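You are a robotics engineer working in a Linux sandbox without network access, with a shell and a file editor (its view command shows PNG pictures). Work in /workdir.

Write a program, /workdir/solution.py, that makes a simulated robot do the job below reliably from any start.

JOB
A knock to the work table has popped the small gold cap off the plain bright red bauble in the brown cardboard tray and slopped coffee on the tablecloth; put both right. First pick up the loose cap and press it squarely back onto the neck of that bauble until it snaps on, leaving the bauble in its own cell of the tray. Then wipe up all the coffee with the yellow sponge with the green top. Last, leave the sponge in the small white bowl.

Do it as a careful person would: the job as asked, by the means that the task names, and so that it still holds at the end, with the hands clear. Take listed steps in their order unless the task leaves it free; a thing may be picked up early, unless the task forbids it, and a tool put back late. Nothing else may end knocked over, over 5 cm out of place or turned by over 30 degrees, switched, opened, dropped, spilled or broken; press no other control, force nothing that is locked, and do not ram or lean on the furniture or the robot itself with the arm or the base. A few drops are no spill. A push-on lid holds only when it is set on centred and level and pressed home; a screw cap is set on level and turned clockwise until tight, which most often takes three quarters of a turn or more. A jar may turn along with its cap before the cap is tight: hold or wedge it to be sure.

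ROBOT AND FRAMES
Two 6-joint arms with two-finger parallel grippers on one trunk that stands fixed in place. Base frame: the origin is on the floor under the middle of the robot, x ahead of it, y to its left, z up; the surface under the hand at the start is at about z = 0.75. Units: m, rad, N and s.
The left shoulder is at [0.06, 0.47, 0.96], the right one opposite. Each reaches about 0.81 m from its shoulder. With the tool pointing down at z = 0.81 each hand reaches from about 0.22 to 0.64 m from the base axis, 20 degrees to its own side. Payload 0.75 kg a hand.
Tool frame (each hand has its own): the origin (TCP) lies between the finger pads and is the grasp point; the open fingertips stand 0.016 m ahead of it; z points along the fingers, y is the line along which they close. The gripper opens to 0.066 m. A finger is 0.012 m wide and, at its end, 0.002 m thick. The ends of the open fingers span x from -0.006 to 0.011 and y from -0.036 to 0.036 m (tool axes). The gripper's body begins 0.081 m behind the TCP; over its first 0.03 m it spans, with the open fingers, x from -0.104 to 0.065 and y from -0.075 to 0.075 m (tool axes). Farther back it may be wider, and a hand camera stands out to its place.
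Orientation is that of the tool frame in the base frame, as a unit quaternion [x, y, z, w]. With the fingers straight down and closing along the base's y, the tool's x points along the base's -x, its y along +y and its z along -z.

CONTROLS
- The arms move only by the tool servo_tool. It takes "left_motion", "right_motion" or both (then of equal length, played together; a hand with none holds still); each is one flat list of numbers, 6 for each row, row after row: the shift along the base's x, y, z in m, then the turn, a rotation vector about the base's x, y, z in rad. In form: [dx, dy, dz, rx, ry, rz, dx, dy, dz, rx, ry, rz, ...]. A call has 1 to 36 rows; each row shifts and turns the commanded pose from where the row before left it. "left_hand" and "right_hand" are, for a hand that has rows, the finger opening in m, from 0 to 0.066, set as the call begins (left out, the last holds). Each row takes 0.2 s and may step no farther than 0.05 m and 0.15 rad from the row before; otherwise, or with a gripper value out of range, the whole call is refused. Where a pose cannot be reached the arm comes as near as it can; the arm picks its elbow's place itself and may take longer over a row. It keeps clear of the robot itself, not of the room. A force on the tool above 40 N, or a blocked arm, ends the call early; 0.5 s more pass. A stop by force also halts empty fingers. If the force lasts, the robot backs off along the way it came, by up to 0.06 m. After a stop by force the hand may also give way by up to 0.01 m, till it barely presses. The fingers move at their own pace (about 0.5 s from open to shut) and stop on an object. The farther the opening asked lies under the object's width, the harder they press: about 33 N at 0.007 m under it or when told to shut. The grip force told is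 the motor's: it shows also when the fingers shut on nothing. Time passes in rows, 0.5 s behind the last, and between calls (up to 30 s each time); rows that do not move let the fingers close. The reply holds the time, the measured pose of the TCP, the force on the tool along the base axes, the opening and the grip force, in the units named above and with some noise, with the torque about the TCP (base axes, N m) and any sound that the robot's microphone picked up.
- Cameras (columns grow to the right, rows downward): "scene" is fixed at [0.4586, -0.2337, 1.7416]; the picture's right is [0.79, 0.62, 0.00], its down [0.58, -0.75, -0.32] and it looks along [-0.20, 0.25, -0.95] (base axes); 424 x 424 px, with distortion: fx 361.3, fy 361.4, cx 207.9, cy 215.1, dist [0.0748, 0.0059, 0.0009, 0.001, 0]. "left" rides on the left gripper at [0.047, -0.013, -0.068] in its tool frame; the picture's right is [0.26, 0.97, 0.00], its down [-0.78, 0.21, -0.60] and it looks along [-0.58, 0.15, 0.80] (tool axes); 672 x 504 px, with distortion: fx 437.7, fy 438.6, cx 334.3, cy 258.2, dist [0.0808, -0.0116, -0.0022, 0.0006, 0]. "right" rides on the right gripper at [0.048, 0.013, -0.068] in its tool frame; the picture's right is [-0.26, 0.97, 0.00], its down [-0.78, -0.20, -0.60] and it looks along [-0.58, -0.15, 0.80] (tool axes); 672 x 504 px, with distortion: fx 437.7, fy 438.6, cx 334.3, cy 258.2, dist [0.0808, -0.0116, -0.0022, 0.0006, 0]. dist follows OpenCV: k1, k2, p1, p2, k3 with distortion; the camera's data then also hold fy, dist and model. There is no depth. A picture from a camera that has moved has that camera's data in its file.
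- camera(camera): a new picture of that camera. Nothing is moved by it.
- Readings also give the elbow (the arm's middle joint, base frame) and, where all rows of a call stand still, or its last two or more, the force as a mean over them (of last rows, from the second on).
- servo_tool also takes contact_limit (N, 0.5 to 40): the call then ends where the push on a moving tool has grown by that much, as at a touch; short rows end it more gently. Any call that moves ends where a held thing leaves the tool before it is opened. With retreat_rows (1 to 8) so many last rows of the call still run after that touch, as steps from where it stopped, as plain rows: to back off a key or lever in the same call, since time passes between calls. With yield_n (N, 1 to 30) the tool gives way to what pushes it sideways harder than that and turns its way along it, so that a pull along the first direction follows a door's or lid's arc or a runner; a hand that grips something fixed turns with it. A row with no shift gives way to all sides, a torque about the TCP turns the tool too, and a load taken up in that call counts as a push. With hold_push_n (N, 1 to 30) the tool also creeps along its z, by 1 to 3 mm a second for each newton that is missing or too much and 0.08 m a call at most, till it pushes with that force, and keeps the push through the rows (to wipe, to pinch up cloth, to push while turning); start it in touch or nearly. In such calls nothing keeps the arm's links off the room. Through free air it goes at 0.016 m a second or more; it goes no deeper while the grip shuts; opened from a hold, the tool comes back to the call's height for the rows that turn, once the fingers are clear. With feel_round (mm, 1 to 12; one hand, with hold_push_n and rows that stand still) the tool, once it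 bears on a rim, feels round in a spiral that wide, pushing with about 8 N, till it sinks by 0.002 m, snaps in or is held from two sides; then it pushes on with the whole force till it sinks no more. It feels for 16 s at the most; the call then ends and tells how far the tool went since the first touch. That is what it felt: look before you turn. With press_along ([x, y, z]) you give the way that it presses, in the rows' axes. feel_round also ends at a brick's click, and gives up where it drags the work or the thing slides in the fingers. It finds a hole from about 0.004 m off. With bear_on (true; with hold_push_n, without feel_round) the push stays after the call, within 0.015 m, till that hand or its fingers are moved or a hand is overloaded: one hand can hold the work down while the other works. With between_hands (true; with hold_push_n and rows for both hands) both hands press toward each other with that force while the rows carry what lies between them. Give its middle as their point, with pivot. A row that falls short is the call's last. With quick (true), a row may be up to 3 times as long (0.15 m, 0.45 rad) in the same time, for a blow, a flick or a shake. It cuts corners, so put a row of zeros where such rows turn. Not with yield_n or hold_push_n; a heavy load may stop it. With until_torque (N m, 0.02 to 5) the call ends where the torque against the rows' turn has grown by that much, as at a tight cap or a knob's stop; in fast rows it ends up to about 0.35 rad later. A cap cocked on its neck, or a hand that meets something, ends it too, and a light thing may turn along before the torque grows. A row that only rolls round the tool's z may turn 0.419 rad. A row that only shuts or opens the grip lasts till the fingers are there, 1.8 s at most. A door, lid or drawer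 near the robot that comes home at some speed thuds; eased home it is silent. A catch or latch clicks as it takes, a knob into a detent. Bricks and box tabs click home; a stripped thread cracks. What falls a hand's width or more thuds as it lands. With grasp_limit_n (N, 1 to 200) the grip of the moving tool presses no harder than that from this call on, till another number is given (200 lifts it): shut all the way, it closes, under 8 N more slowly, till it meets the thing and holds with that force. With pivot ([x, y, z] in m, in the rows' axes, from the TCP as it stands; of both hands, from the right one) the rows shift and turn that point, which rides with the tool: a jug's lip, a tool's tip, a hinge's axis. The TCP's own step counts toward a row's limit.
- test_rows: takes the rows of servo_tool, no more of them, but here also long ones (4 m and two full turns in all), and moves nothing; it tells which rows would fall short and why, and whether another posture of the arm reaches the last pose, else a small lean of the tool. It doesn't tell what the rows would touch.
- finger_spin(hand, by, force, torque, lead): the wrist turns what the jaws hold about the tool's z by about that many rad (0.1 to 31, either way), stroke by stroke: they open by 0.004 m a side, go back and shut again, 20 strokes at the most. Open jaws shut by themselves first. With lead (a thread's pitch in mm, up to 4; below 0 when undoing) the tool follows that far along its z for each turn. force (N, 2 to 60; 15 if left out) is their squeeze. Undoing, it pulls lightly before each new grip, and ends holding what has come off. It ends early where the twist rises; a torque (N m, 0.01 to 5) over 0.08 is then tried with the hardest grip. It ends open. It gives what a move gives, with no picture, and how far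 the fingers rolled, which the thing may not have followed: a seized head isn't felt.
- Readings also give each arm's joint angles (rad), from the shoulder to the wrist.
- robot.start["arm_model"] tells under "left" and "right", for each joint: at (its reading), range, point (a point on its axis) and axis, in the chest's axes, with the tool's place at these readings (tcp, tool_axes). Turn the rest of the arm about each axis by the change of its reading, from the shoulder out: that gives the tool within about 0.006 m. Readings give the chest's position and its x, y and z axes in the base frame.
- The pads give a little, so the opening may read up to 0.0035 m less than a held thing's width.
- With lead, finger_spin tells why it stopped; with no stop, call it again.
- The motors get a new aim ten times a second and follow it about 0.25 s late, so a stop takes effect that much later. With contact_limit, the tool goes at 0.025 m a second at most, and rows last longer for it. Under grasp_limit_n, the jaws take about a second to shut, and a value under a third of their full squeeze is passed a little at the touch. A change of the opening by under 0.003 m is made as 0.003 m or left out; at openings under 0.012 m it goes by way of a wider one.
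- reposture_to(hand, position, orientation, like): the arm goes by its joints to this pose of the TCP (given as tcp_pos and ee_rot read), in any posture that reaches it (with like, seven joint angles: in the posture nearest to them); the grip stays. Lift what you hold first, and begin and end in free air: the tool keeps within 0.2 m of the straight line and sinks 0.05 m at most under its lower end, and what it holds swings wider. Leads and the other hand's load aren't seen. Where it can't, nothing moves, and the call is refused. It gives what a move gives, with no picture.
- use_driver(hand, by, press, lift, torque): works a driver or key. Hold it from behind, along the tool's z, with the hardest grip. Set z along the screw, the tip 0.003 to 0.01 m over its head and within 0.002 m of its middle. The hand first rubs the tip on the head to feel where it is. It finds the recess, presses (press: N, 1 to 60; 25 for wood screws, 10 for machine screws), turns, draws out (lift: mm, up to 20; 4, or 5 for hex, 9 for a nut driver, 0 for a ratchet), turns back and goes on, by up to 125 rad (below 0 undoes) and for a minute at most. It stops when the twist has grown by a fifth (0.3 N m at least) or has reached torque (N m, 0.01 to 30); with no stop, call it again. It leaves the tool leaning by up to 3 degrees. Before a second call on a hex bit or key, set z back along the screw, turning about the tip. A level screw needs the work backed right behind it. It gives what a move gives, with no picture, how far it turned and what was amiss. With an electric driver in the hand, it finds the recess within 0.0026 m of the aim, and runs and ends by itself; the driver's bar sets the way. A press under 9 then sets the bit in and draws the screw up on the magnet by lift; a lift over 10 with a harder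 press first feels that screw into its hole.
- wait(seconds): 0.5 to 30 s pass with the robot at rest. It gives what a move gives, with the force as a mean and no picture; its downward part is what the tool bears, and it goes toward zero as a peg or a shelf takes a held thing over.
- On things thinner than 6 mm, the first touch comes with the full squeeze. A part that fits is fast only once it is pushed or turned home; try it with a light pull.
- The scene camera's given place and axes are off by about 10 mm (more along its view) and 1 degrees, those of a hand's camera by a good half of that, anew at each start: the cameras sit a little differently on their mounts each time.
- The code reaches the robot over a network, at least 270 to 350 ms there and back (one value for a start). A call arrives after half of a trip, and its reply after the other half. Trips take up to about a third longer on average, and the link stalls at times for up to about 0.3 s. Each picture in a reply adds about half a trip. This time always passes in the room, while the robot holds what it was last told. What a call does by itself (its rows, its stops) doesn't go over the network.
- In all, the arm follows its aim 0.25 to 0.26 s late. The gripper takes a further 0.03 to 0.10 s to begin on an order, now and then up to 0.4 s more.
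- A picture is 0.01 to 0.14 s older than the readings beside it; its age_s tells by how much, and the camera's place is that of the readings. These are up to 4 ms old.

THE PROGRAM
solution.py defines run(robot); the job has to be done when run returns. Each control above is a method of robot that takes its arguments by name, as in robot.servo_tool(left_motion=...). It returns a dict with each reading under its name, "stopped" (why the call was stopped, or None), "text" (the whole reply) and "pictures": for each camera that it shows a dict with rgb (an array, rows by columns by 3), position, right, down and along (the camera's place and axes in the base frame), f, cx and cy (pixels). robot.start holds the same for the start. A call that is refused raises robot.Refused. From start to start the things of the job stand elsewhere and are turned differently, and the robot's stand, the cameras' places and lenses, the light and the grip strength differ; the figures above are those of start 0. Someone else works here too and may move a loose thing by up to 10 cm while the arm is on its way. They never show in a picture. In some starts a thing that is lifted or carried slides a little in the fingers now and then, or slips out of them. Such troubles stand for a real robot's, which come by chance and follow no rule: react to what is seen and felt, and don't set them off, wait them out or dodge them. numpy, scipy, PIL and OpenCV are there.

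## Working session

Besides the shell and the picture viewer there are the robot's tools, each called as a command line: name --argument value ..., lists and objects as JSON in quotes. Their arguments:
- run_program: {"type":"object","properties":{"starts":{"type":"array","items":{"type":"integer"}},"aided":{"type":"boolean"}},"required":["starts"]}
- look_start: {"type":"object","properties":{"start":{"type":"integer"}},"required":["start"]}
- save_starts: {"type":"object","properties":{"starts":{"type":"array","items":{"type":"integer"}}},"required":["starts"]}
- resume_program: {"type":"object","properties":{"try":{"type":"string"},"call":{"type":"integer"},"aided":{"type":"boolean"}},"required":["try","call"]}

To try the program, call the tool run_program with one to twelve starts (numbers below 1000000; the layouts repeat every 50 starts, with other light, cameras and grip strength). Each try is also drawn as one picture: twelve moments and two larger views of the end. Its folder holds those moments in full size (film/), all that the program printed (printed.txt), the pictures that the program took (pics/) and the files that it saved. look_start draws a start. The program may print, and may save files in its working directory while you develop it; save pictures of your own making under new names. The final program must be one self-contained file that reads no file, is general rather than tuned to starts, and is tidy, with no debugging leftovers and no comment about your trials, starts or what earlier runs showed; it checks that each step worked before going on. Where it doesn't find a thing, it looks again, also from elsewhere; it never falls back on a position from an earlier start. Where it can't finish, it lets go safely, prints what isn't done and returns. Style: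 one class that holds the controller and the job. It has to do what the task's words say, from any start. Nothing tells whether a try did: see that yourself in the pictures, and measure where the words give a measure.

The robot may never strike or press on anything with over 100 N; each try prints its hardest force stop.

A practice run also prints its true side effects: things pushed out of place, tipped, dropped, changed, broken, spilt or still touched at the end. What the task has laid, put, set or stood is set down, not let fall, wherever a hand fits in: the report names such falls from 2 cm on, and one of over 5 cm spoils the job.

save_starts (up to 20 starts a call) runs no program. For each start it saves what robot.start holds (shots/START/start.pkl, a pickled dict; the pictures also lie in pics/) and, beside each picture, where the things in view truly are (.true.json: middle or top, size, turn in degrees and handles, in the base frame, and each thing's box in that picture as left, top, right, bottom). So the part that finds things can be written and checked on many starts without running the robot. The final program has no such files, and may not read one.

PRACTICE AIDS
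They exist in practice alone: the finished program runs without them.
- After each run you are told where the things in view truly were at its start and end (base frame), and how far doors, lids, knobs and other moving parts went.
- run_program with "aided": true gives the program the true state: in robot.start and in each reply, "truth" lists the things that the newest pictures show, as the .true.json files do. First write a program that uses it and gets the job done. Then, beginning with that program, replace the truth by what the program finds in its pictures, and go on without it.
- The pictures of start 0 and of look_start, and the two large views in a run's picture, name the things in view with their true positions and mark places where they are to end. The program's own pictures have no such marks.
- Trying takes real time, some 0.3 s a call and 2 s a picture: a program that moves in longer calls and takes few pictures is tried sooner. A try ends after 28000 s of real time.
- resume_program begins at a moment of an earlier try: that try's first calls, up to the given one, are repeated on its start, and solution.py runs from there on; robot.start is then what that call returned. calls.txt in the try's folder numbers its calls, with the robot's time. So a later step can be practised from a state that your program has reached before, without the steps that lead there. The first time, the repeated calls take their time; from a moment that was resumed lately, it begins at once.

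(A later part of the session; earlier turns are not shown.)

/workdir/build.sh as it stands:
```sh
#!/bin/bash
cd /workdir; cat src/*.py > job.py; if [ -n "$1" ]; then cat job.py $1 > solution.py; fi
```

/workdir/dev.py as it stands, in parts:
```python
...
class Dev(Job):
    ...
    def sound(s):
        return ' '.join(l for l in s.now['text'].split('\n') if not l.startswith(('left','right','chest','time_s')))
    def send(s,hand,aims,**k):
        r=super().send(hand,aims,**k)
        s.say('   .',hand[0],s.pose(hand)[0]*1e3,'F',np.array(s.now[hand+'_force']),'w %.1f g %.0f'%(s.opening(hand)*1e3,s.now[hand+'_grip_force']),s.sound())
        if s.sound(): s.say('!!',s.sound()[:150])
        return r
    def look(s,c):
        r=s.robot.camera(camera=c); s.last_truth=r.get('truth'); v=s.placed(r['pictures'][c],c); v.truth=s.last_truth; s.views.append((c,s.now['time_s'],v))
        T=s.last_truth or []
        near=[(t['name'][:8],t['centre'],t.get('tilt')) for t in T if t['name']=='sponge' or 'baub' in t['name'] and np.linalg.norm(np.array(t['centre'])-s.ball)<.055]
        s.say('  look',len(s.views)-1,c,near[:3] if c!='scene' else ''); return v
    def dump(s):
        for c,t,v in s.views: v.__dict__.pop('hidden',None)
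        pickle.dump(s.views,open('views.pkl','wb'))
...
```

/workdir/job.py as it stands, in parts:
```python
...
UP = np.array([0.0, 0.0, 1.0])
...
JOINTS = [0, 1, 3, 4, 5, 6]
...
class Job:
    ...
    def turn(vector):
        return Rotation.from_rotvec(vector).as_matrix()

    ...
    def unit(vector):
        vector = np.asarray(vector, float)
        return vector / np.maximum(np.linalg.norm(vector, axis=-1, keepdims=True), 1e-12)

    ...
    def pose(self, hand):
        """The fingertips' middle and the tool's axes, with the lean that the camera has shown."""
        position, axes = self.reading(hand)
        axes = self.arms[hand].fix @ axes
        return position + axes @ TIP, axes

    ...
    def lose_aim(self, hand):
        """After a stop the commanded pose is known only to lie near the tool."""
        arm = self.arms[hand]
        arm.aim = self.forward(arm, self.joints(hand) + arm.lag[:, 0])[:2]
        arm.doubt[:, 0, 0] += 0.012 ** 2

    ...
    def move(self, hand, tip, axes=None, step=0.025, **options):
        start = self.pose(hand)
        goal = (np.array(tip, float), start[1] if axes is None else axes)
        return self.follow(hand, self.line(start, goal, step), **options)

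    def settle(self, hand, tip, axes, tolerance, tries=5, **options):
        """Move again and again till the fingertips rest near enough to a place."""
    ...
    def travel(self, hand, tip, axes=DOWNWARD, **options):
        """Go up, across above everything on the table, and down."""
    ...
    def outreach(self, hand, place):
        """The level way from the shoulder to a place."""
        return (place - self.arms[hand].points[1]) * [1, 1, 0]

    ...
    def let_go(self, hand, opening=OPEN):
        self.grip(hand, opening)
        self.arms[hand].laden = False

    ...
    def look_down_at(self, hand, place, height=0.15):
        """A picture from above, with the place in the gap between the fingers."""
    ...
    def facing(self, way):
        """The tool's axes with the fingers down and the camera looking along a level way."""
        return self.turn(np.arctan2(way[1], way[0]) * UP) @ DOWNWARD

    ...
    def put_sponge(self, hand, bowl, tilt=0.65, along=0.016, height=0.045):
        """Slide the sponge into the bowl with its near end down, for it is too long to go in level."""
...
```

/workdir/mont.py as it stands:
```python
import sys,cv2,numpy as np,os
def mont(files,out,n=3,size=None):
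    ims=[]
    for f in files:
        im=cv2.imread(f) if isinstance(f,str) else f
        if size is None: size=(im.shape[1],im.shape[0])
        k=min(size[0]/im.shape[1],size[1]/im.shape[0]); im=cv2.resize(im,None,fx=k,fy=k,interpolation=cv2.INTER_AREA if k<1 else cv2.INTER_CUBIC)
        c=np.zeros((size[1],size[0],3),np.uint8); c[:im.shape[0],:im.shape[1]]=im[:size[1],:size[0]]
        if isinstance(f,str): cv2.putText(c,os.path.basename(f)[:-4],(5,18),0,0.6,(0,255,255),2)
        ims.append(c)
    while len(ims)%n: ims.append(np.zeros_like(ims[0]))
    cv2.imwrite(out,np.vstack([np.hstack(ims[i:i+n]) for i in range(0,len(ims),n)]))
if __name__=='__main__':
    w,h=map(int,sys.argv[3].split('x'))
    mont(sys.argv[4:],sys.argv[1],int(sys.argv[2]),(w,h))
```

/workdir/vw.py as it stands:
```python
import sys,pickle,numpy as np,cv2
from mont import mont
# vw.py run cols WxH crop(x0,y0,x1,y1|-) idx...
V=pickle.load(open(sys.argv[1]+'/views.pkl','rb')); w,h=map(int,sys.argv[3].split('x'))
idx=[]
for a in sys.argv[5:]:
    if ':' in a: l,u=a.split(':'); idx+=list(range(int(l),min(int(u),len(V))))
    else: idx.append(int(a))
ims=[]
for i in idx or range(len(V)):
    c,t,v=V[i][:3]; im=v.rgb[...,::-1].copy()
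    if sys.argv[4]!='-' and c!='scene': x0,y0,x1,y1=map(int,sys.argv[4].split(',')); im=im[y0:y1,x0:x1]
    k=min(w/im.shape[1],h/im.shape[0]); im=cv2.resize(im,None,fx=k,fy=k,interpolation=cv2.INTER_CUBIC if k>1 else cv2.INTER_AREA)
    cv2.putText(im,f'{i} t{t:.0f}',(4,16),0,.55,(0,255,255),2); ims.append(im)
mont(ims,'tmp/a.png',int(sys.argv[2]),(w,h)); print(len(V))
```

run_program --starts '[0,7]' --aided true

```text
start 0: the program ran to its end; ended at 151 s after 52 calls; force stops 0; side effects: none; picture: runs/026_start0/film.png
truly, at the start (base frame, m): plain bauble middle [0.424, 0.328, 0.786], turned -90.0 degrees; sponge middle [0.34, -0.234, 0.766]; weighing bowl middle [0.496, -0.226, 0.774], turned 166.0 degrees; bauble cap middle [0.424, 0.184, 0.823], turned -90.0 degrees; bauble cap middle [0.424, 0.256, 0.823], turned -90.0 degrees; bauble cap middle [0.424, 0.112, 0.823], turned -90.0 degrees; bauble cap middle [0.496, 0.184, 0.823], turned -90.0 degrees; plain bauble middle [0.424, 0.184, 0.786], turned -90.0 degrees; bauble cap middle [0.496, 0.256, 0.823], turned -90.0 degrees; plain bauble middle [0.424, 0.256, 0.786], turned -90.0 degrees; plain bauble middle [0.424, 0.112, 0.786], turned -90.0 degrees; bauble cap middle [0.496, 0.328, 0.823], turned -90.0 degrees; plain bauble middle [0.496, 0.184, 0.786], turned -90.0 degrees; plain bauble middle [0.496, 0.256, 0.786], turned -90.0 degrees; bauble tray middle [0.46, 0.22, 0.764], turned -90.0 degrees; kitchen scale tare button middle [0.589, -0.105, 0.769], slid to -0.0 (shut 0.0, open 0.002)
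truly, at the end (base frame, m): plain bauble middle [0.424, 0.328, 0.786], turned -90.0 degrees; sponge middle [0.502, -0.219, 0.8]; weighing bowl middle [0.491, -0.224, 0.774], turned 166.0 degrees; bauble cap middle [0.496, 0.328, 0.823], turned -90.0 degrees; bauble cap middle [0.424, 0.256, 0.823], turned -90.0 degrees; plain bauble middle [0.496, 0.328, 0.786], turned -90.0 degrees; plain bauble middle [0.424, 0.256, 0.786], turned -90.0 degrees; bauble cap middle [0.496, 0.256, 0.823], turned -90.0 degrees; bauble cap middle [0.424, 0.184, 0.823], turned -90.0 degrees; plain bauble middle [0.496, 0.256, 0.786], turned -90.0 degrees; plain bauble middle [0.424, 0.184, 0.786], turned -90.0 degrees; cash box key middle [0.57, -0.673, 0.79], turned to 0.0 degrees (shut 0.0, open 90.0)
truly, parts that move: kitchen scale tare button slides from 0 (shut) to 2 (open) mm: -0 at the start, -0 to -0 on the way, -0 at the end; turntable switch slides from 0 (shut) to 14 (open) mm: 0 at the start, 0 to 0 on the way, 0 at the end; turntable plate turns from 0 (shut) to 360 (open) degrees: 0 at the start, 0 to 0 on the way, 0 at the end; cash box key turns from 0 (shut) to 90 (open) degrees: 0 at the start, 0 to 0 on the way, 0 at the end

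start 7: the program ran to its end; ended at 145 s after 52 calls; force stops 0; side effects: none; picture: runs/026_start7/film.png
truly, at the start (base frame, m): plain bauble middle [0.374, 0.278, 0.786], turned -90.0 degrees; sponge middle [0.289, -0.24, 0.766]; weighing bowl middle [0.442, -0.296, 0.774], turned -100.0 degrees; bauble cap middle [0.374, 0.062, 0.823], turned -90.0 degrees; bauble cap middle [0.29, 0.02, 0.759], turned -90.0 degrees; plain bauble middle [0.374, 0.062, 0.786], turned -90.0 degrees; bauble cap middle [0.374, 0.134, 0.823], turned -90.0 degrees; bauble cap middle [0.374, 0.206, 0.823], turned -90.0 degrees; kitchen scale tare button middle [0.539, -0.155, 0.769], slid to -0.0 (shut 0.0, open 0.002); bauble cap middle [0.446, 0.134, 0.823], turned -90.0 degrees; plain bauble middle [0.374, 0.134, 0.786], turned -90.0 degrees; bauble cap middle [0.446, 0.206, 0.823], turned -90.0 degrees; plain bauble middle [0.374, 0.206, 0.786], turned -90.0 degrees; plain bauble middle [0.446, 0.134, 0.786], turned -90.0 degrees; bauble tray middle [0.41, 0.17, 0.764], turned -90.0 degrees; plain bauble middle [0.446, 0.206, 0.786], turned -90.0 degrees
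truly, at the end (base frame, m): plain bauble middle [0.374, 0.278, 0.786], turned -90.0 degrees; sponge middle [0.427, -0.28, 0.799]; weighing bowl middle [0.416, -0.286, 0.774], turned -103.0 degrees; rubber stamp middle [0.54, -0.39, 0.789], turned -90.0 degrees; transfer sheet middle [0.57, -0.28, 0.751], its own corners [[0.525, -0.235, 0.75], [0.525, -0.325, 0.75], [0.615, -0.325, 0.75], [0.615, -0.235, 0.75]], 100% lying open; kitchen scale tare button middle [0.539, -0.155, 0.769], slid to -0.0 (shut 0.0, open 0.002); gift card middle [0.545, -0.51, 0.75], turned -90.0 degrees; ink pad middle [0.68, -0.39, 0.758], turned -90.0 degrees; kitchen scale middle [0.625, -0.1, 0.759], turned -90.0 degrees; bauble cap middle [0.29, 0.02, 0.759], turned -90.0 degrees; bauble cap middle [0.374, 0.062, 0.823], turned -90.0 degrees; plain bauble middle [0.374, 0.062, 0.786], turned -90.0 degrees; bauble cap middle [0.446, 0.278, 0.823], turned -90.0 degrees; bauble top half middle [0.76, -0.25, 0.819], turned -90.0 degrees; fillable bauble middle [0.76, -0.25, 0.773], turned -90.0 degrees; bauble cap middle [0.374, 0.206, 0.823], turned -90.0 degrees
truly, parts that move: kitchen scale tare button slides from 0 (shut) to 2 (open) mm: -0 at the start, -0 to -0 on the way, -0 at the end; turntable switch slides from 0 (shut) to 14 (open) mm: 0 at the start, 0 to 0 on the way, 0 at the end; heat press switch slides from 0 (shut) to 14 (open) mm: 0 at the start, 0 to 0 on the way, 0 at the end; turntable plate turns from 0 (shut) to 360 (open) degrees: 0 at the start, 0 to 0 on the way, 0 at the end
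```

View /workdir/runs/026_start0/film.png

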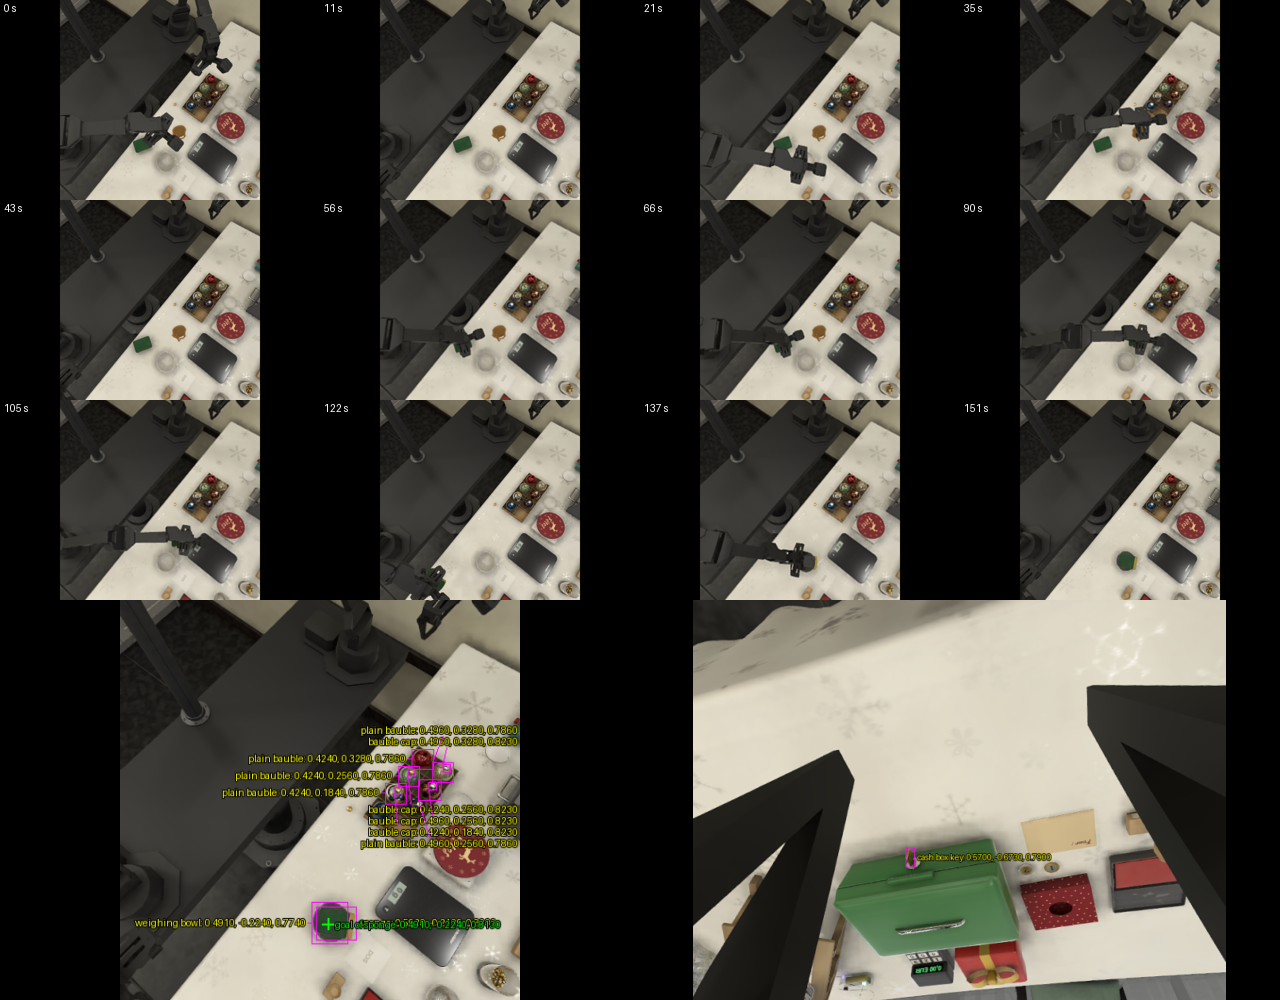

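```bash
cd /workdir; cat runs/026_start0/log.txt | cut -c1-170; python vw.py runs/026_start0 5 336x252 -
```

```text
t4    . l [ 248.6  498.8 1034.2] F [-5.7  1.3 -4.7] w 66.0 g 0 
t9    . r [ 249.9 -498.7 1037.9] F [ 2.5 -1.9  3.9] w 66.0 g 0 
t9   look 0 scene 
t9 spot_bowl ({centre=[ 496.  -217.7  799. ] way=[1000.    0.    0.] length=0.006 width=0.006 score=0.9383})
t9 > locate (right spot_bowl bowl None)
t9   look 1 scene 
t9 spot_bowl ({centre=[ 496.  -217.7  799. ] way=[1000.    0.    0.] length=0.006 width=0.006 score=0.9465})
t9 spot_bowl ({centre=[ 496.  -217.7  799. ] way=[1000.    0.    0.] length=0.006 width=0.006 score=0.9465})
t16    . r [ 466.4 -229.2 1029.6] F [8.8 4.9 6.3] w 66.0 g 0 
t16   look 2 right [('sponge', [0.34, -0.234, 0.766], None)]
t16 spot_bowl ({centre=[ 494.1 -241.7  799. ] way=[1000.    0.    0.] length=0.0105 width=0.006 score=0.6326})
t16 locate (view {centre=[ 494.1 -241.7  799. ] way=[1000.    0.    0.] length=0.0105 width=0.006 score=0.6326})
t16 > locate (right spot_bowl bowl [ 494.1 -241.7  799. ])
t21    . r [ 469.  -254.1  866.9] F [-6.5 -4.  -1.2] w 66.0 g 0 
t21   look 3 right [('sponge', [0.34, -0.234, 0.766], None)]
t21 spot_bowl ({centre=[ 495.1 -230.8  799. ] way=[ 447.2 -894.4    0. ] length=0.01223 width=0.01089 score=0.8461} {centre=[ 491.  -241.9  799. ] way=[948.7 316.2   0. ]
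t21 locate (view {centre=[ 495.1 -230.8  799. ] way=[ 447.2 -894.4    0. ] length=0.01223 width=0.01089 score=0.8461})
t21 pinpoint [ 496.9 -224.4  799. ]
t21 > locate (right spot_coffee coffee)
t28    . r [ 252.3 -501.4 1038.3] F [-1.7 -2.3 -1.4] w 66.0 g 0 
t28   look 4 scene 
t28 spot_bowl ({centre=[ 496.1 -217.7  799. ] way=[1000.    0.    0.] length=0.006 width=0.006 score=0.9459})
t28 spot_coffee ({centre=[464. -42. 750.] way=[   0. 1000.    0.] length=0.086 width=0.078 score=0.6135})
t35    . r [442.  -57.4 856.2] F [-16.8 -18.5  -3. ] w 66.0 g 0 
t35   look 5 right [('sponge', [0.34, -0.234, 0.766], None)]
t35 spot_coffee ({centre=[466.6 -54.4 750. ] way=[ 514.5 -857.5    0. ] length=0.09667 width=0.07883 score=0.6137})
t35 locate (view {centre=[466.6 -54.4 750. ] way=[ 514.5 -857.5    0. ] length=0.09667 width=0.07883 score=0.6137})
t35 spot_coffee ({centre=[464. -42. 750.] way=[   0. 1000.    0.] length=0.086 width=0.078 score=0.6138})
t35 scene_shift [  2.6 -12.4   0. ]
t42    . r [ 253.  -502.1 1041.3] F [ 2.9 -1.2  1.7] w 66.0 g 0 
t42   look 6 scene 
t42 spot_bowl ({centre=[ 496.  -217.7  799. ] way=[1000.    0.    0.] length=0.006 width=0.006 score=0.9298})
t42 spot_bowl ({centre=[ 496.  -217.7  799. ] way=[1000.    0.    0.] length=0.006 width=0.006 score=0.9298})
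t42 scene_shift [ 0.9 -6.7 -0. ]
t42 > take_sponge (right)
t45    . r [ 253.1 -501.9 1041.3] F [ 1.  -1.3  0.5] w 66.0 g 0 
t45 > locate (right spot_sponge sponge None)
t45   look 7 scene 
t45 spot_bowl ({centre=[ 496.  -217.6  799. ] way=[1000.    0.    0.] length=0.006 width=0.006 score=0.9276})
t45 spot_sponge ({centre=[ 342.6 -225.2  782. ] way=[530. 848.   0.] length=0.0904 width=0.06115 score=-0.001809})
t50    . r [ 318.3 -243.5  897.1] F [-6.4 -6.8 -3.8] w 66.0 g 0 
t50   look 8 right [('sponge', [0.34, -0.234, 0.766], None)]
t50 spot_sponge ({centre=[ 344.1 -233.5  782. ] way=[496.1 868.2   0. ] length=0.09527 width=0.06476 score=-0.004283})
t50 locate (view {centre=[ 344.1 -233.5  782. ] way=[496.1 868.2   0. ] length=0.09527 width=0.06476 score=-0.004283})
t54    . r [ 341.5 -234.8  821.4] F [-6.9 -5.6 -2.1] w 66.0 g 0 
t54   look 9 right [('sponge', [0.34, -0.234, 0.766], None)]
t54 find_sponge {centre=[ 343.4 -234.8  782. ] way=[490.3 871.6   0. ] score=1.001}
t56    . r [ 343.  -234.2  794.3] F [-4.2 -4.2 -2.2] w 66.0 g 0 
t56   look 10 right [('sponge', [0.34, -0.234, 0.766], None)]
t56 find_sponge {centre=[ 342.7 -235.3  782. ] way=[490.8 871.3   0. ] score=0.9966}
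t59    . r [ 342.5 -235.   787. ] F [0.9 1.7 0.5] w 66.0 g 0 
t61    . r [ 343.3 -235.1  779.9] F [ 3.7  4.7 -0.3] w 66.0 g 0 
t64    . r [ 341.1 -235.8  771.6] F [-6.7 -4.9 -1.6] w 66.0 g 0 
t66    . r [ 343.  -235.7  757.7] F [1.7 1.6 0.6] w 66.0 g 0 
t66   look 11 right [('sponge', [0.34, -0.234, 0.766], None)]
t66   look 12 right [('sponge', [0.34, -0.234, 0.766], None)]
t66 straddle True
t70    . r [ 343.2 -235.4  757.8] F [-1.1 -2.8  0.8] w 32.2 g 10 
t71    . r [ 343.3 -235.3  757.9] F [-1.5 -2.3  0.6] w 32.2 g 10 
t74    . r [ 343.1 -235.8  800.5] F [-1.4 -3.6 -4. ] w 32.0 g 10 
t74   look 13 right [('sponge', [0.34, -0.234, 0.807], None)]
t74 has_sponge True
t74 > wipe (right . . [  2.6 -12.4   0. ])
t80    . r [ 483.1 -105.7  776.6] F [-15.8 -14.4   0.1] w 32.0 g 9 
t82    . r [ 487.1 -104.3  765.6] F [8.2 7.5 0.6] w 32.0 g 10 
t90    . r [ 485.  -102.9  756.5] F [22.1 20.  -2. ] w 32.2 g 10 
t97    . r [ 485.1 -102.7  756.2] F [22.6 21.  -2.4] w 32.2 g 10 
t105    . r [500.8 -93.4 756.1] F [-24.7 -21.    6. ] w 32.2 g 10 
t112    . r [500.7 -92.7 756.1] F [-25.1 -21.    6.1] w 32.2 g 10 
t115    . r [498.9 -95.  786.8] F [-0.5 -0.2 -4.7] w 32.0 g 10 
t122    . r [ 356.9 -436.2  885. ] F [10.3  0.7 -3.6] w 32.0 g 9 
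t122   look 14 scene 
t122 spot_stains ()
t122 > put_sponge (right [ 496.9 -224.4  799. ])
t127    . r [ 513.3 -212.4  863.8] F [6.1 3.9 0.4] w 32.0 g 9 
t129    . r [ 507.7 -215.4  833.7] F [-0.5 -0.2 -2.6] w 32.0 g 9 
t131    . r [ 508.7 -213.4  833.9] F [ 1.3  1.1 -0.7] w 32.0 g 10 
t133    . r [ 509.  -213.1  836.4] F [ 2.6  0.6 -2. ] w 32.0 g 10 
t137    . r [ 507.2 -214.5  794.1] F [-5.2 -2.8 -2.3] w 32.0 g 10 
t138    . r [ 507.2 -213.7  794.7] F [-2.9 -0.6 -1.9] w 66.0 g 0 
t141    . r [ 483.8 -221.8  837.8] F [-3.1  0.2 -2.1] w 66.0 g 0 
t141 fix [ 69.6 -11.3   0. ]
t145    . r [ 475.1 -236.2  898.2] F [-10.2  -6.8  -4.2] w 66.0 g 0 
t145   look 15 right [('sponge', [0.502, -0.219, 0.8], None)]
t150    . r [ 251.3 -501.9 1040.5] F [-1.9  0.1  2.4] w 66.0 g 0 
t150   look 16 scene 
t150 spot_bowl ()
17
```

View /workdir/tmp/a.png

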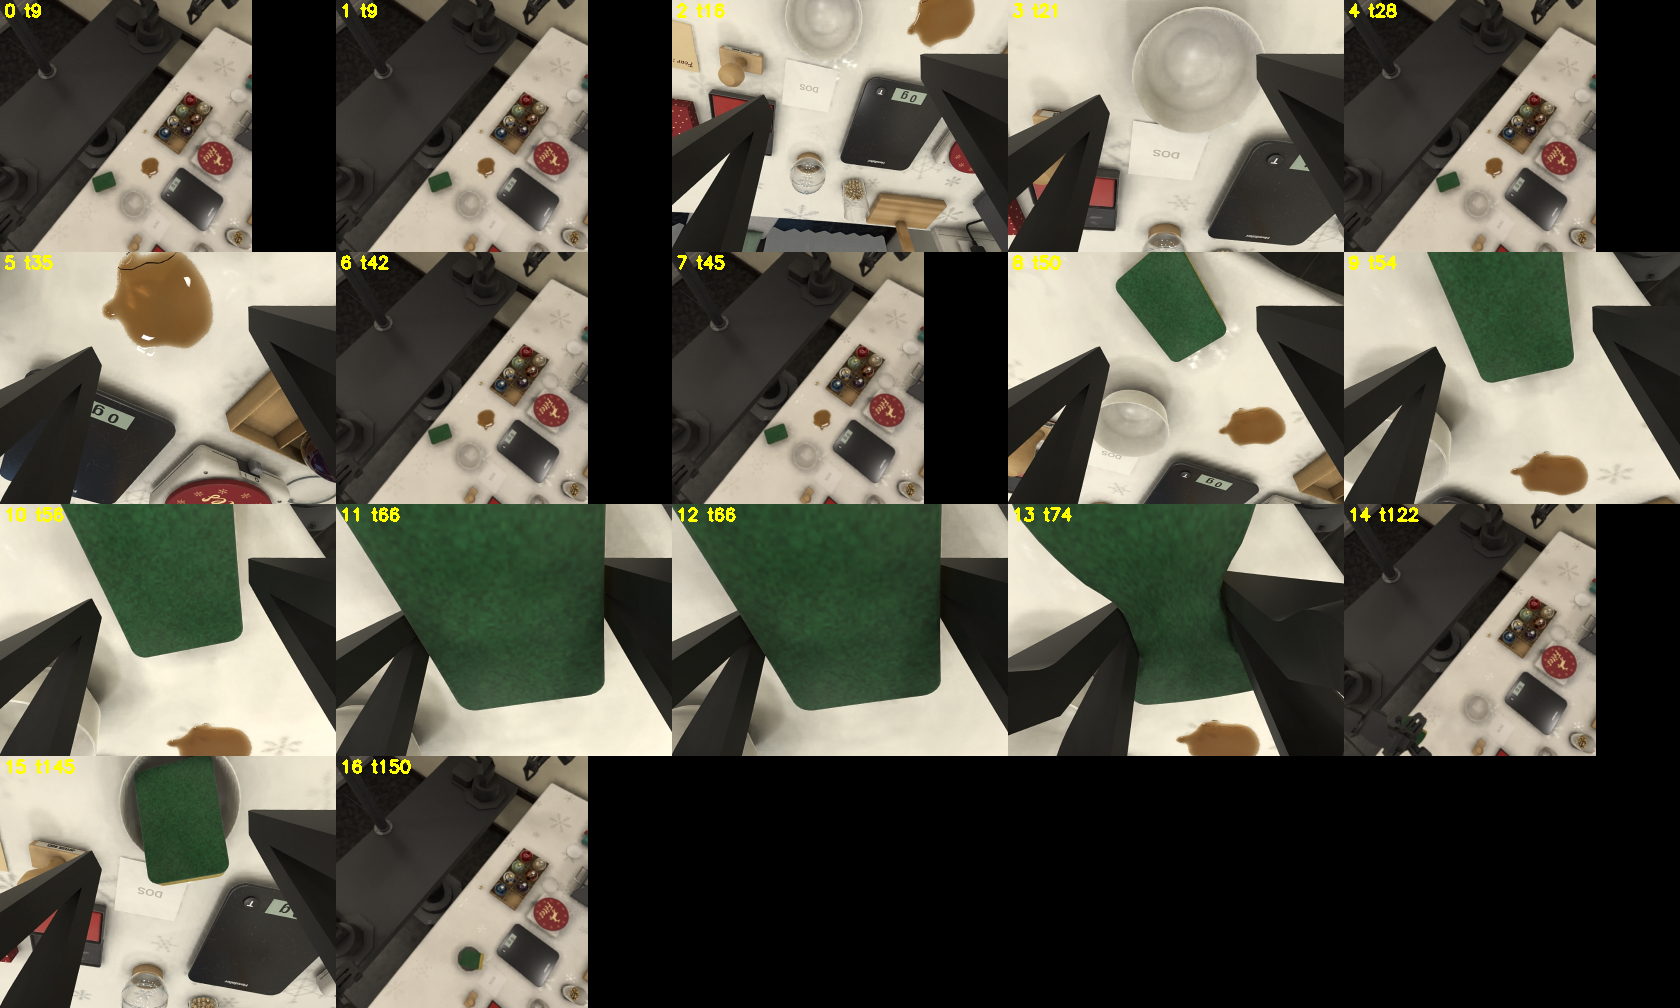

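```bash
cd /workdir; ls runs/026_start0 runs/026_start0/film; python -c "
import cv2
a=cv2.imread('runs/026_start0/film.png')[880:960,180:540]
b=cv2.imread('runs/026_start7/film.png')[600:1000,120:520]
a=cv2.resize(a,None,fx=3,fy=3,interpolation=cv2.INTER_CUBIC); b=cv2.resize(b,None,fx=2.7,fy=2.7,interpolation=cv2.INTER_CUBIC)
import numpy as np
cv2.imwrite('tmp/b.png',np.vstack([a,b[500:,:1080]]))"; grep -v '   \.' runs/026_start7/log.txt | cut -c1-150 | tail -32; tail -18 runs/026_start7/log.txt | cut -c1-150
```

```text
runs/026_start0:
calls.txt
film
film.png
log.txt
pics
printed.txt
solution.py
views.pkl

runs/026_start0/film:
00_0s.png
01_11s.png
02_21s.png
03_35s.png
04_43s.png
05_56s.png
06_66s.png
07_90s.png
08_105s.png
09_122s.png
10_137s.png
11_151s.png
t34 spot_coffee ({centre=[411.3 -89.4 750. ] way=[298.3 954.5   0. ] length=0.09005 width=0.07979 score=0.617})
t34 scene_shift [ -4.  -16.7   0. ]
t42   look 6 scene 
t42 spot_bowl ({centre=[ 440.9 -285.6  799. ] way=[707.1 707.1   0. ] length=0.007864 width=0.006803 score=0.842})
t42 spot_bowl ({centre=[ 440.9 -285.6  799. ] way=[707.1 707.1   0. ] length=0.007864 width=0.006803 score=0.842})
t42 scene_shift [ -6.  -14.4  -0. ]
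t42 > take_sponge (right)
t44 > locate (right spot_sponge sponge None)
t44   look 7 scene 
t44 spot_bowl ({centre=[ 441.  -285.6  799. ] way=[707.1 707.1   0. ] length=0.007864 width=0.006803 score=0.8725})
t44 spot_sponge ({centre=[ 289.4 -229.8  782. ] way=[613.9 789.4   0. ] length=0.09216 width=0.06217 score=-0.0002318})
t49   look 8 right [('sponge', [0.289, -0.24, 0.766], None)]
t49 spot_sponge ({centre=[ 283.1 -244.6  782. ] way=[682.3 731.1   0. ] length=0.09226 width=0.06497 score=-0.00298})
t49 locate (view {centre=[ 283.1 -244.6  782. ] way=[682.3 731.1   0. ] length=0.09226 width=0.06497 score=-0.00298})
t53   look 9 right [('sponge', [0.289, -0.24, 0.766], None)]
t53 find_sponge {centre=[ 285.3 -244.1  782. ] way=[679.7 733.5   0. ] score=0.999}
t55   look 10 right [('sponge', [0.289, -0.24, 0.766], None)]
t55 find_sponge {centre=[ 286.4 -244.2  782. ] way=[679.  734.1   0. ] score=0.9975}
t65   look 11 right [('sponge', [0.288, -0.238, 0.766], None)]
t65   look 12 right [('sponge', [0.288, -0.238, 0.766], None)]
t65 straddle True
t69 !! stopped in row 3 (right hand): the held thing left the tool; the commanded pose is now the measured one
t73   look 13 right [('sponge', [0.29, -0.241, 0.808], None)]
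t73 has_sponge True
t73 > wipe (right . . [ -4.  -16.7   0. ])
t120   look 14 scene 
t120 spot_stains ()
t120 > put_sponge (right [ 434.9 -300.   799. ])
t140 fix [-50.   11.8   0. ]
t141   look 15 right [('sponge', [0.431, -0.284, 0.8], None)]
t144   look 16 scene 
t144 spot_bowl ()
t114    . r [ 450.4 -134.5  789.9] F [ 5.6  4.9 -2.4] w 31.4 g 10 
t120    . r [ 321.4 -485.4  891.2] F [6.8 0.6 3.5] w 31.4 g 10 
t120   look 14 scene 
t120 spot_stains ()
t120 > put_sponge (right [ 434.9 -300.   799. ])
t125    . r [ 444.1 -295.5  849.2] F [ 2.6  1.1 -2.6] w 31.4 g 10 
t127    . r [ 443.7 -296.2  830.8] F [ 5.4  1.7 -3.1] w 31.4 g 10 
t129    . r [ 444.4 -297.2  829.9] F [ 6.4  2.  -3.6] w 31.4 g 10 
t131    . r [ 445.9 -295.   835.6] F [ 1.2  2.9 -0.7] w 31.4 g 10 
t135    . r [ 438.6 -293.5  786.3] F [ 1.8  1.2 -1. ] w 31.4 g 10 
t136    . r [ 440.  -293.5  787.2] F [ 3.5  1.6 -3.2] w 65.9 g 0 
t140    . r [ 411.5 -303.1  826.1] F [ 1.6 -0.6 -0.7] w 65.9 g 0 
t140 fix [-50.   11.8   0. ]
t141    . r [ 409.5 -303.2  824.9] F [ 1.1 -2.2 -2.2] w 65.9 g 0 
t141   look 15 right [('sponge', [0.431, -0.284, 0.8], None)]
t144    . r [ 399.6 -311.8  822.3] F [  3.3   3.9 -19.2] w 65.9 g 0 
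t144   look 16 scene 
t144 spot_bowl ()
```

View /workdir/tmp/b.png

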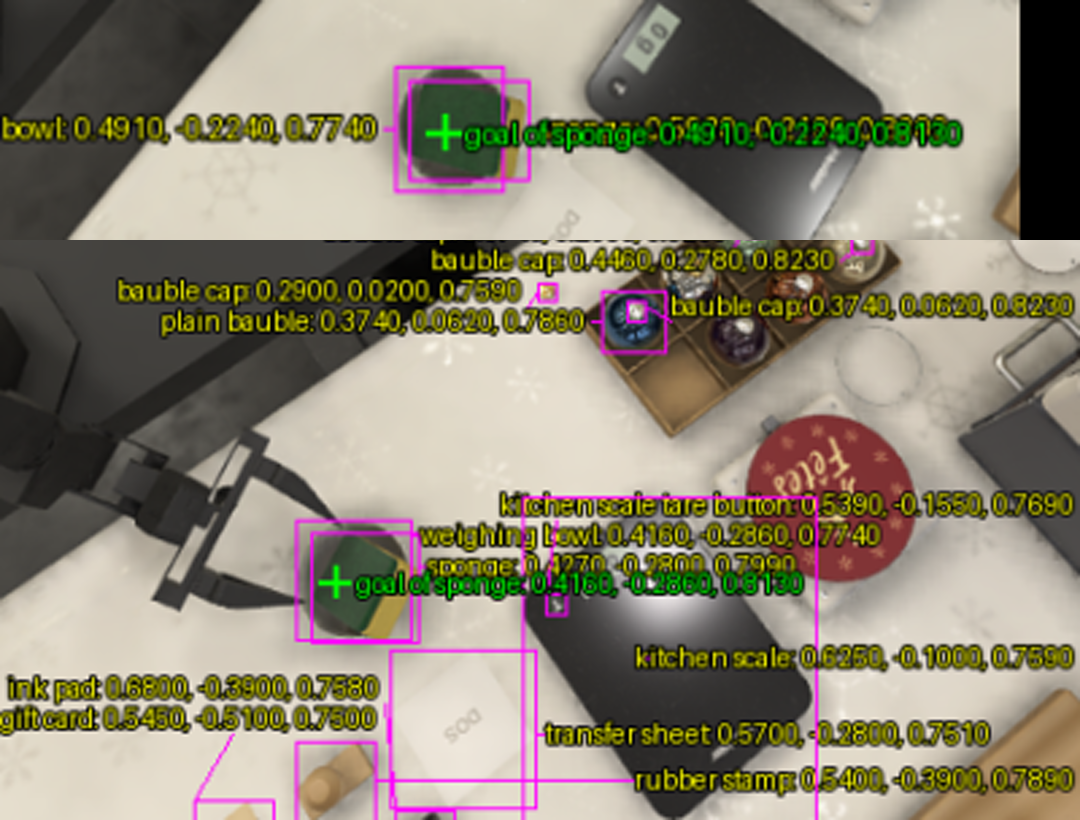

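```bash
cd /workdir; tail -12 runs/026_start7/calls.txt | cut -c1-400; python vw.py runs/026_start7 3 560x420 - 13 14 15 16
```

```text
41 120.5 s camera
42 125.2 s servo_tool
43 127.2 s servo_tool
44 129.3 s servo_tool
45 131.4 s servo_tool
46 134.7 s servo_tool
47 136.3 s servo_tool
48 139.6 s servo_tool
49 140.7 s servo_tool
50 141.0 s camera
51 144.5 s servo_tool
52 144.9 s camera
17
```

View /workdir/runs/026_start7/film.png

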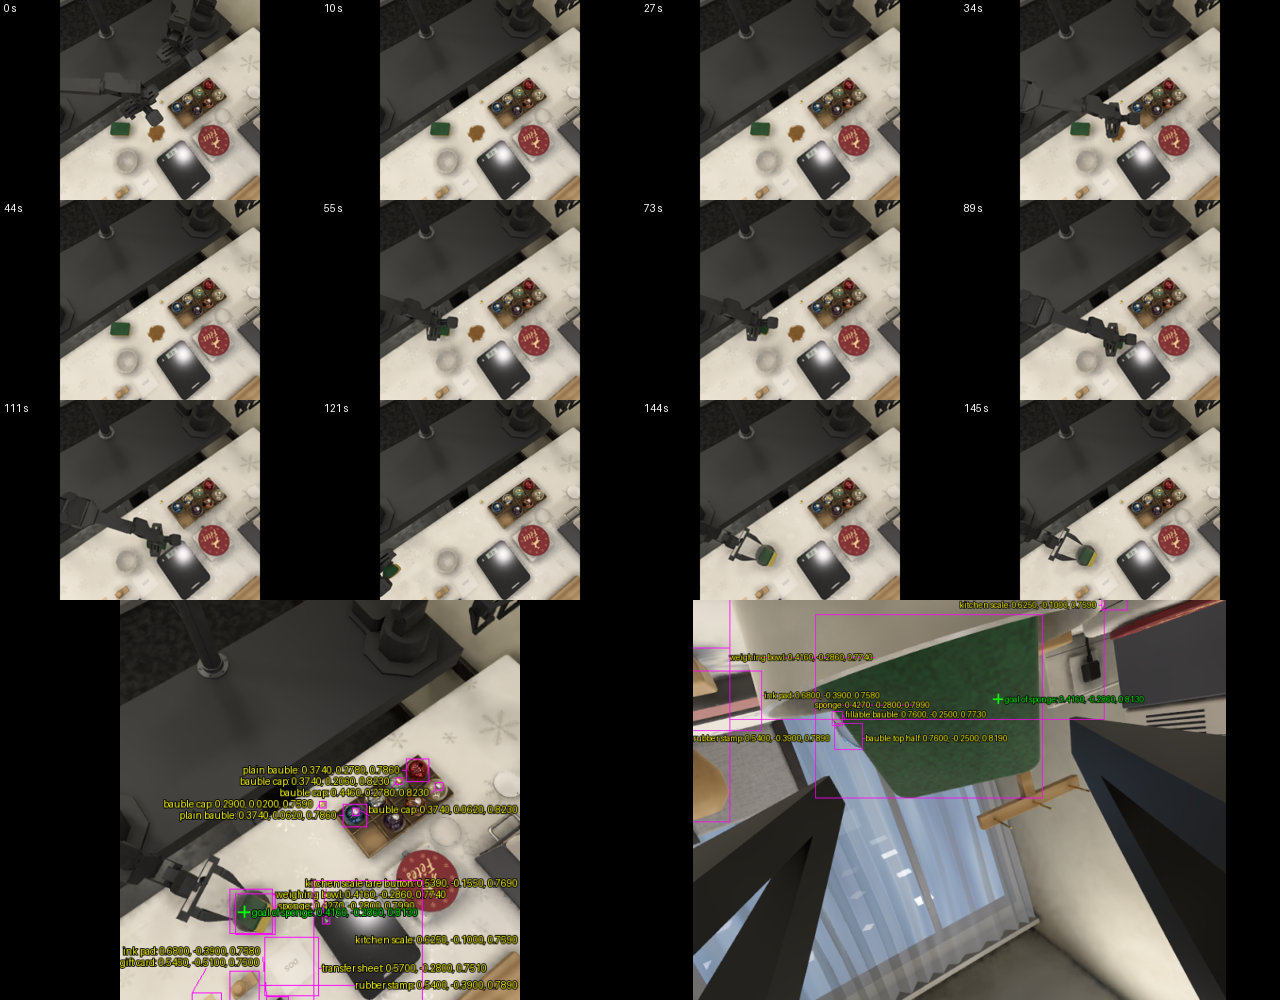

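```bash
cd /workdir
python - <<'E'
s=open('devbase.py').read()
s=s.replace("""if not l.startswith(('left','right','chest','time_s')))""","""if not l.startswith(('left_','right_','chest','time_s')))""")
s=s.replace("""s.now[hand+'_grip_force']),s.sound())""","""s.now[hand+'_grip_force']),'q',np.round(np.array(s.now[hand+'_joint angles'])[JOINTS]*57.3).astype(int),s.sound(),s.now['stopped'] or '')""")
open('devbase.py','w').write(s)
E
cat > devres2.py <<'E'
def run(robot):
    J=Dev(robot); h='right'
    try:
        J.arms[h].laden=True
        far=J.pose(h)[0][0]>.34
        J.arms[h].fix=J.turn(np.array([69.6,-11.3,0] if far else [-50,11.8,0])*1e-3)
        bowl=np.array([.4969,-.2244,.799] if far else [.4349,-.300,.799])
        J.lose_aim(h)
        J.put_sponge(h,bowl,0.0,0.0,0.028)
        J.look_down_at(h,bowl); J.travel(h,[.3,-.45,.95]); J.look('scene'); robot.wait(seconds=10); J.look('scene')
    finally: J.dump()
E
cat devbase.py devres2.py > dev.py; ./build.sh dev.py; grep -n "" runs/026_start0/calls.txt | sed -n 38,44p
```

```text
38:38 112.5 s servo_tool
39:39 115.1 s servo_tool
40:40 121.9 s servo_tool
41:41 122.2 s camera
42:42 127.0 s servo_tool
43:43 129.3 s servo_tool
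44:44 131.3 s servo_tool
```

resume_program --try "026_start7" --call 40 --aided true

```text
start 7: the program ran to its end; ended at 155 s after 13 calls; force stops 0; side effects: none; picture: runs/027_start7/film.png
truly, at the start (base frame, m): plain bauble middle [0.374, 0.278, 0.786], turned -90.0 degrees; sponge middle [0.289, -0.24, 0.766]; weighing bowl middle [0.442, -0.296, 0.774], turned -100.0 degrees; bauble cap middle [0.374, 0.062, 0.823], turned -90.0 degrees; bauble cap middle [0.29, 0.02, 0.759], turned -90.0 degrees; plain bauble middle [0.374, 0.062, 0.786], turned -90.0 degrees; bauble cap middle [0.374, 0.134, 0.823], turned -90.0 degrees; bauble cap middle [0.374, 0.206, 0.823], turned -90.0 degrees; kitchen scale tare button middle [0.539, -0.155, 0.769], slid to -0.0 (shut 0.0, open 0.002); bauble cap middle [0.446, 0.134, 0.823], turned -90.0 degrees; plain bauble middle [0.374, 0.134, 0.786], turned -90.0 degrees; bauble cap middle [0.446, 0.206, 0.823], turned -90.0 degrees; plain bauble middle [0.374, 0.206, 0.786], turned -90.0 degrees; plain bauble middle [0.446, 0.134, 0.786], turned -90.0 degrees; bauble tray middle [0.41, 0.17, 0.764], turned -90.0 degrees; plain bauble middle [0.446, 0.206, 0.786], turned -90.0 degrees
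truly, at the end (base frame, m): plain bauble middle [0.374, 0.278, 0.786], turned -90.0 degrees; sponge middle [0.437, -0.302, 0.814]; weighing bowl middle [0.442, -0.296, 0.774], turned -100.0 degrees; rubber stamp middle [0.54, -0.39, 0.789], turned -90.0 degrees; gift card middle [0.545, -0.51, 0.75], turned -90.0 degrees; bauble cap middle [0.446, 0.278, 0.823], turned -90.0 degrees; transfer sheet middle [0.57, -0.28, 0.751], its own corners [[0.525, -0.235, 0.75], [0.525, -0.325, 0.75], [0.615, -0.325, 0.75], [0.615, -0.235, 0.75]], 100% lying open; coin middle [0.615, -0.53, 0.751], turned -90.0 degrees; coin middle [0.61, -0.57, 0.751], turned -90.0 degrees; bauble cap middle [0.374, 0.206, 0.823], turned -90.0 degrees; plain bauble middle [0.446, 0.278, 0.786], turned -90.0 degrees; heat press switch middle [0.534, 0.577, 0.771], slid to 0.0 (shut 0.0, open 0.014); plain bauble middle [0.374, 0.206, 0.786], turned -90.0 degrees; white print blank middle [0.545, 0.46, 0.751], turned -90.0 degrees; ink pad middle [0.68, -0.39, 0.758], turned -90.0 degrees; bauble cap middle [0.446, 0.206, 0.823], turned -90.0 degrees
truly, parts that move: kitchen scale tare button slides from 0 (shut) to 2 (open) mm: -0 at the start, -0 to -0 on the way, -0 at the end; turntable switch slides from 0 (shut) to 14 (open) mm: 0 at the start, 0 to 0 on the way, 0 at the end; heat press switch slides from 0 (shut) to 14 (open) mm: 0 at the start, 0 to 0 on the way, 0 at the end; turntable plate turns from 0 (shut) to 360 (open) degrees: 0 at the start, 0 to 0 on the way, 0 at the end; cash box lid turns from 0 (shut) to 105 (open) degrees: -0 at the start, -0 to -0 on the way, -0 at the end
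```

```bash
cd /workdir; cat runs/027_start7/log.txt | cut -c1-190; python vw.py runs/027_start7 3 560x420 -;python -c "
import cv2
b=cv2.imread('runs/027_start7/film.png')[800:1000,120:520]
b=cv2.resize(b,None,fx=2.7,fy=2.7,interpolation=cv2.INTER_CUBIC)
a=cv2.imread('tmp/a.png')[:,:1080]
import numpy as np
cv2.imwrite('tmp/b.png',np.vstack([a,b]))"
```

```text
t120 > put_sponge (right [ 434.9 -300.   799. ] 0 0)
t126    . r [ 430.1 -302.5  830.8] F [-3.3 -0.9 -0.3] w 31.4 g 10 q [ 23  21 104   3  54  -3] right joints allow a turn about the tool's z of: [2.967, -2.967] 
t126 !! right joints allow a turn about the tool's z of: [2.967, -2.967]
t128    . r [ 435.2 -300.3  816.9] F [10.7  3.2 -0.2] w 31.4 g 10 q [ 23  23 105   3  51  -3] right joints allow a turn about the tool's z of: [2.967, -2.967] 
t128 !! right joints allow a turn about the tool's z of: [2.967, -2.967]
t131    . r [ 437.2 -299.8  782.7] F [0.6 1.8 5. ] w 31.5 g 11 q [ 23  27 106   3  45  -4] right joints allow a turn about the tool's z of: [3.142, -2.967] 
t131 !! right joints allow a turn about the tool's z of: [3.142, -2.967]
t133    . r [ 437.2 -300.3  782.6] F [-0.6 -0.9  1.6] w 65.9 g 0 q [ 23  27 106   3  45  -4] right joints allow a turn about the tool's z of: [3.142, -2.967] 
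t133 !! right joints allow a turn about the tool's z of: [3.142, -2.967]
t136    . r [ 436.6 -301.9  830.7] F [ 5.6  1.5 -1.4] w 65.9 g 0 q [ 23  21 103   3  54  -3] right joints allow a turn about the tool's z of: [2.967, -2.967] 
t136 !! right joints allow a turn about the tool's z of: [2.967, -2.967]
t139    . r [ 411.8 -309.6  900.5] F [ 6.2  3.2 -0.3] w 65.9 g 0 q [ 23  10 105   3  63  -3] right joints allow a turn about the tool's z of: [2.967, -2.967] 
t139 !! right joints allow a turn about the tool's z of: [2.967, -2.967]
t139   look 0 right [('sponge', [0.437, -0.302, 0.814], None)]
t143    . r [ 300.6 -450.2  955.7] F [ 2.  -0.4  1.2] w 65.9 g 0 q [  2 -20 128   3  71   1] right joints allow a turn about the tool's z of: [2.967, -2.967] 
t143 !! right joints allow a turn about the tool's z of: [2.967, -2.967]
t143   look 1 scene 
t143   look 2 scene 
3
```

View /workdir/tmp/b.png

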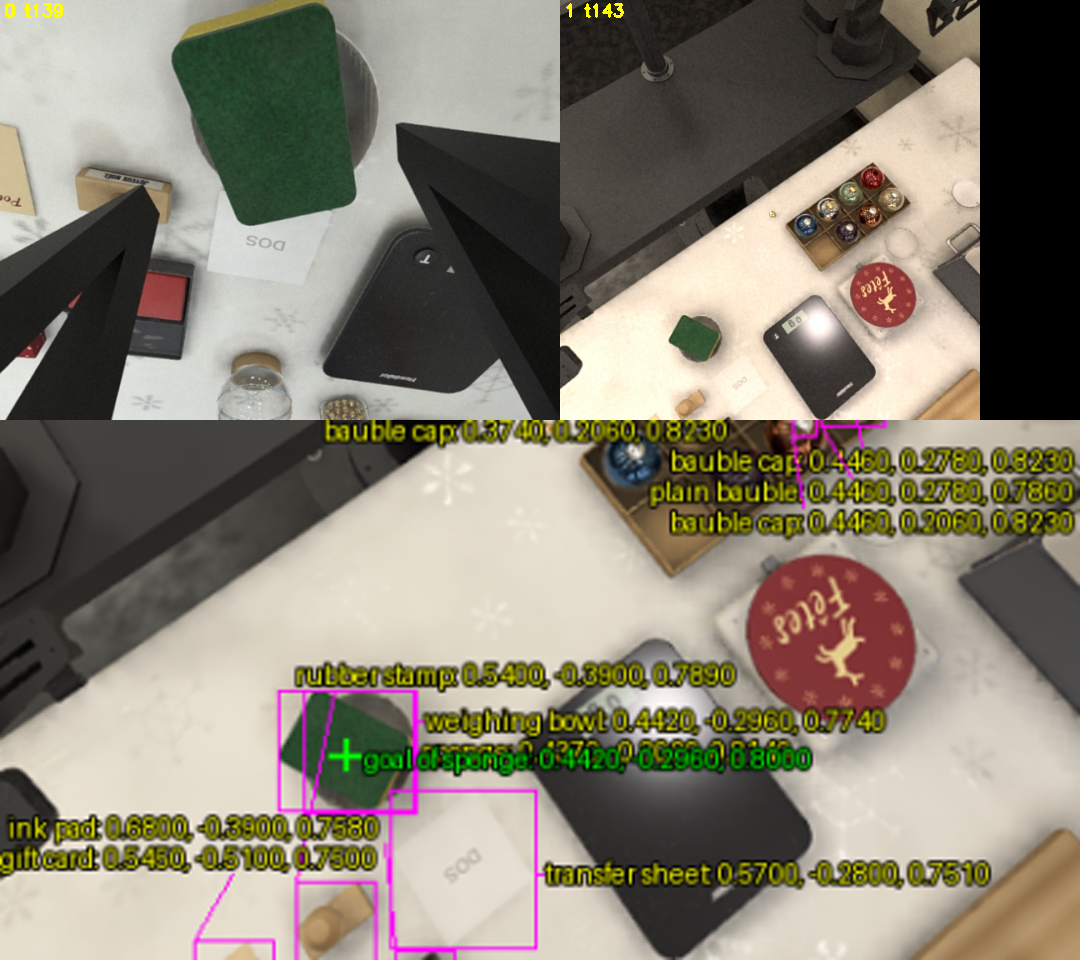

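```bash
cd /workdir; sed -i "s/if not l.startswith(('left_','right_','chest','time_s')))/if not l.startswith(('left_','right_','chest','time_s')) and 'joints allow' not in l)/" devbase.py
cat > devres2.py <<'E'
def run(robot):
    J=Dev(robot); h='right'
    try:
        J.arms[h].laden=True
        far=J.pose(h)[0][0]>.34
        J.arms[h].fix=J.turn(np.array([69.6,-11.3,0] if far else [-50,11.8,0])*1e-3)
        bowl=np.array([.4969,-.2244,.799] if far else [.441,-.2945,.799])
        J.lose_aim(h)
        out=J.unit(J.outreach(h,bowl)); ax=J.facing(out)
        J.travel(h,bowl+.05*UP-.08*out,ax); J.look(h)
        J.settle(h,bowl+.03*UP,ax,.001); J.look(h)
        J.settle(h,bowl+.012*UP,ax,.001); J.look(h)
        for d in (.01,.02,.03,.038):
            J.move(h,bowl-d*UP,ax,.005,learn=False); J.look(h)
        J.let_go(h,.05); J.look(h); J.let_go(h); J.look(h)
        J.move(h,bowl+.04*UP,ax,.006); J.look(h)
        J.look_down_at(h,bowl); robot.wait(seconds=10); J.look(h)
    finally: J.dump()
E
cat devbase.py devres2.py > dev.py; ./build.sh dev.py
```

```text
(no output)
```

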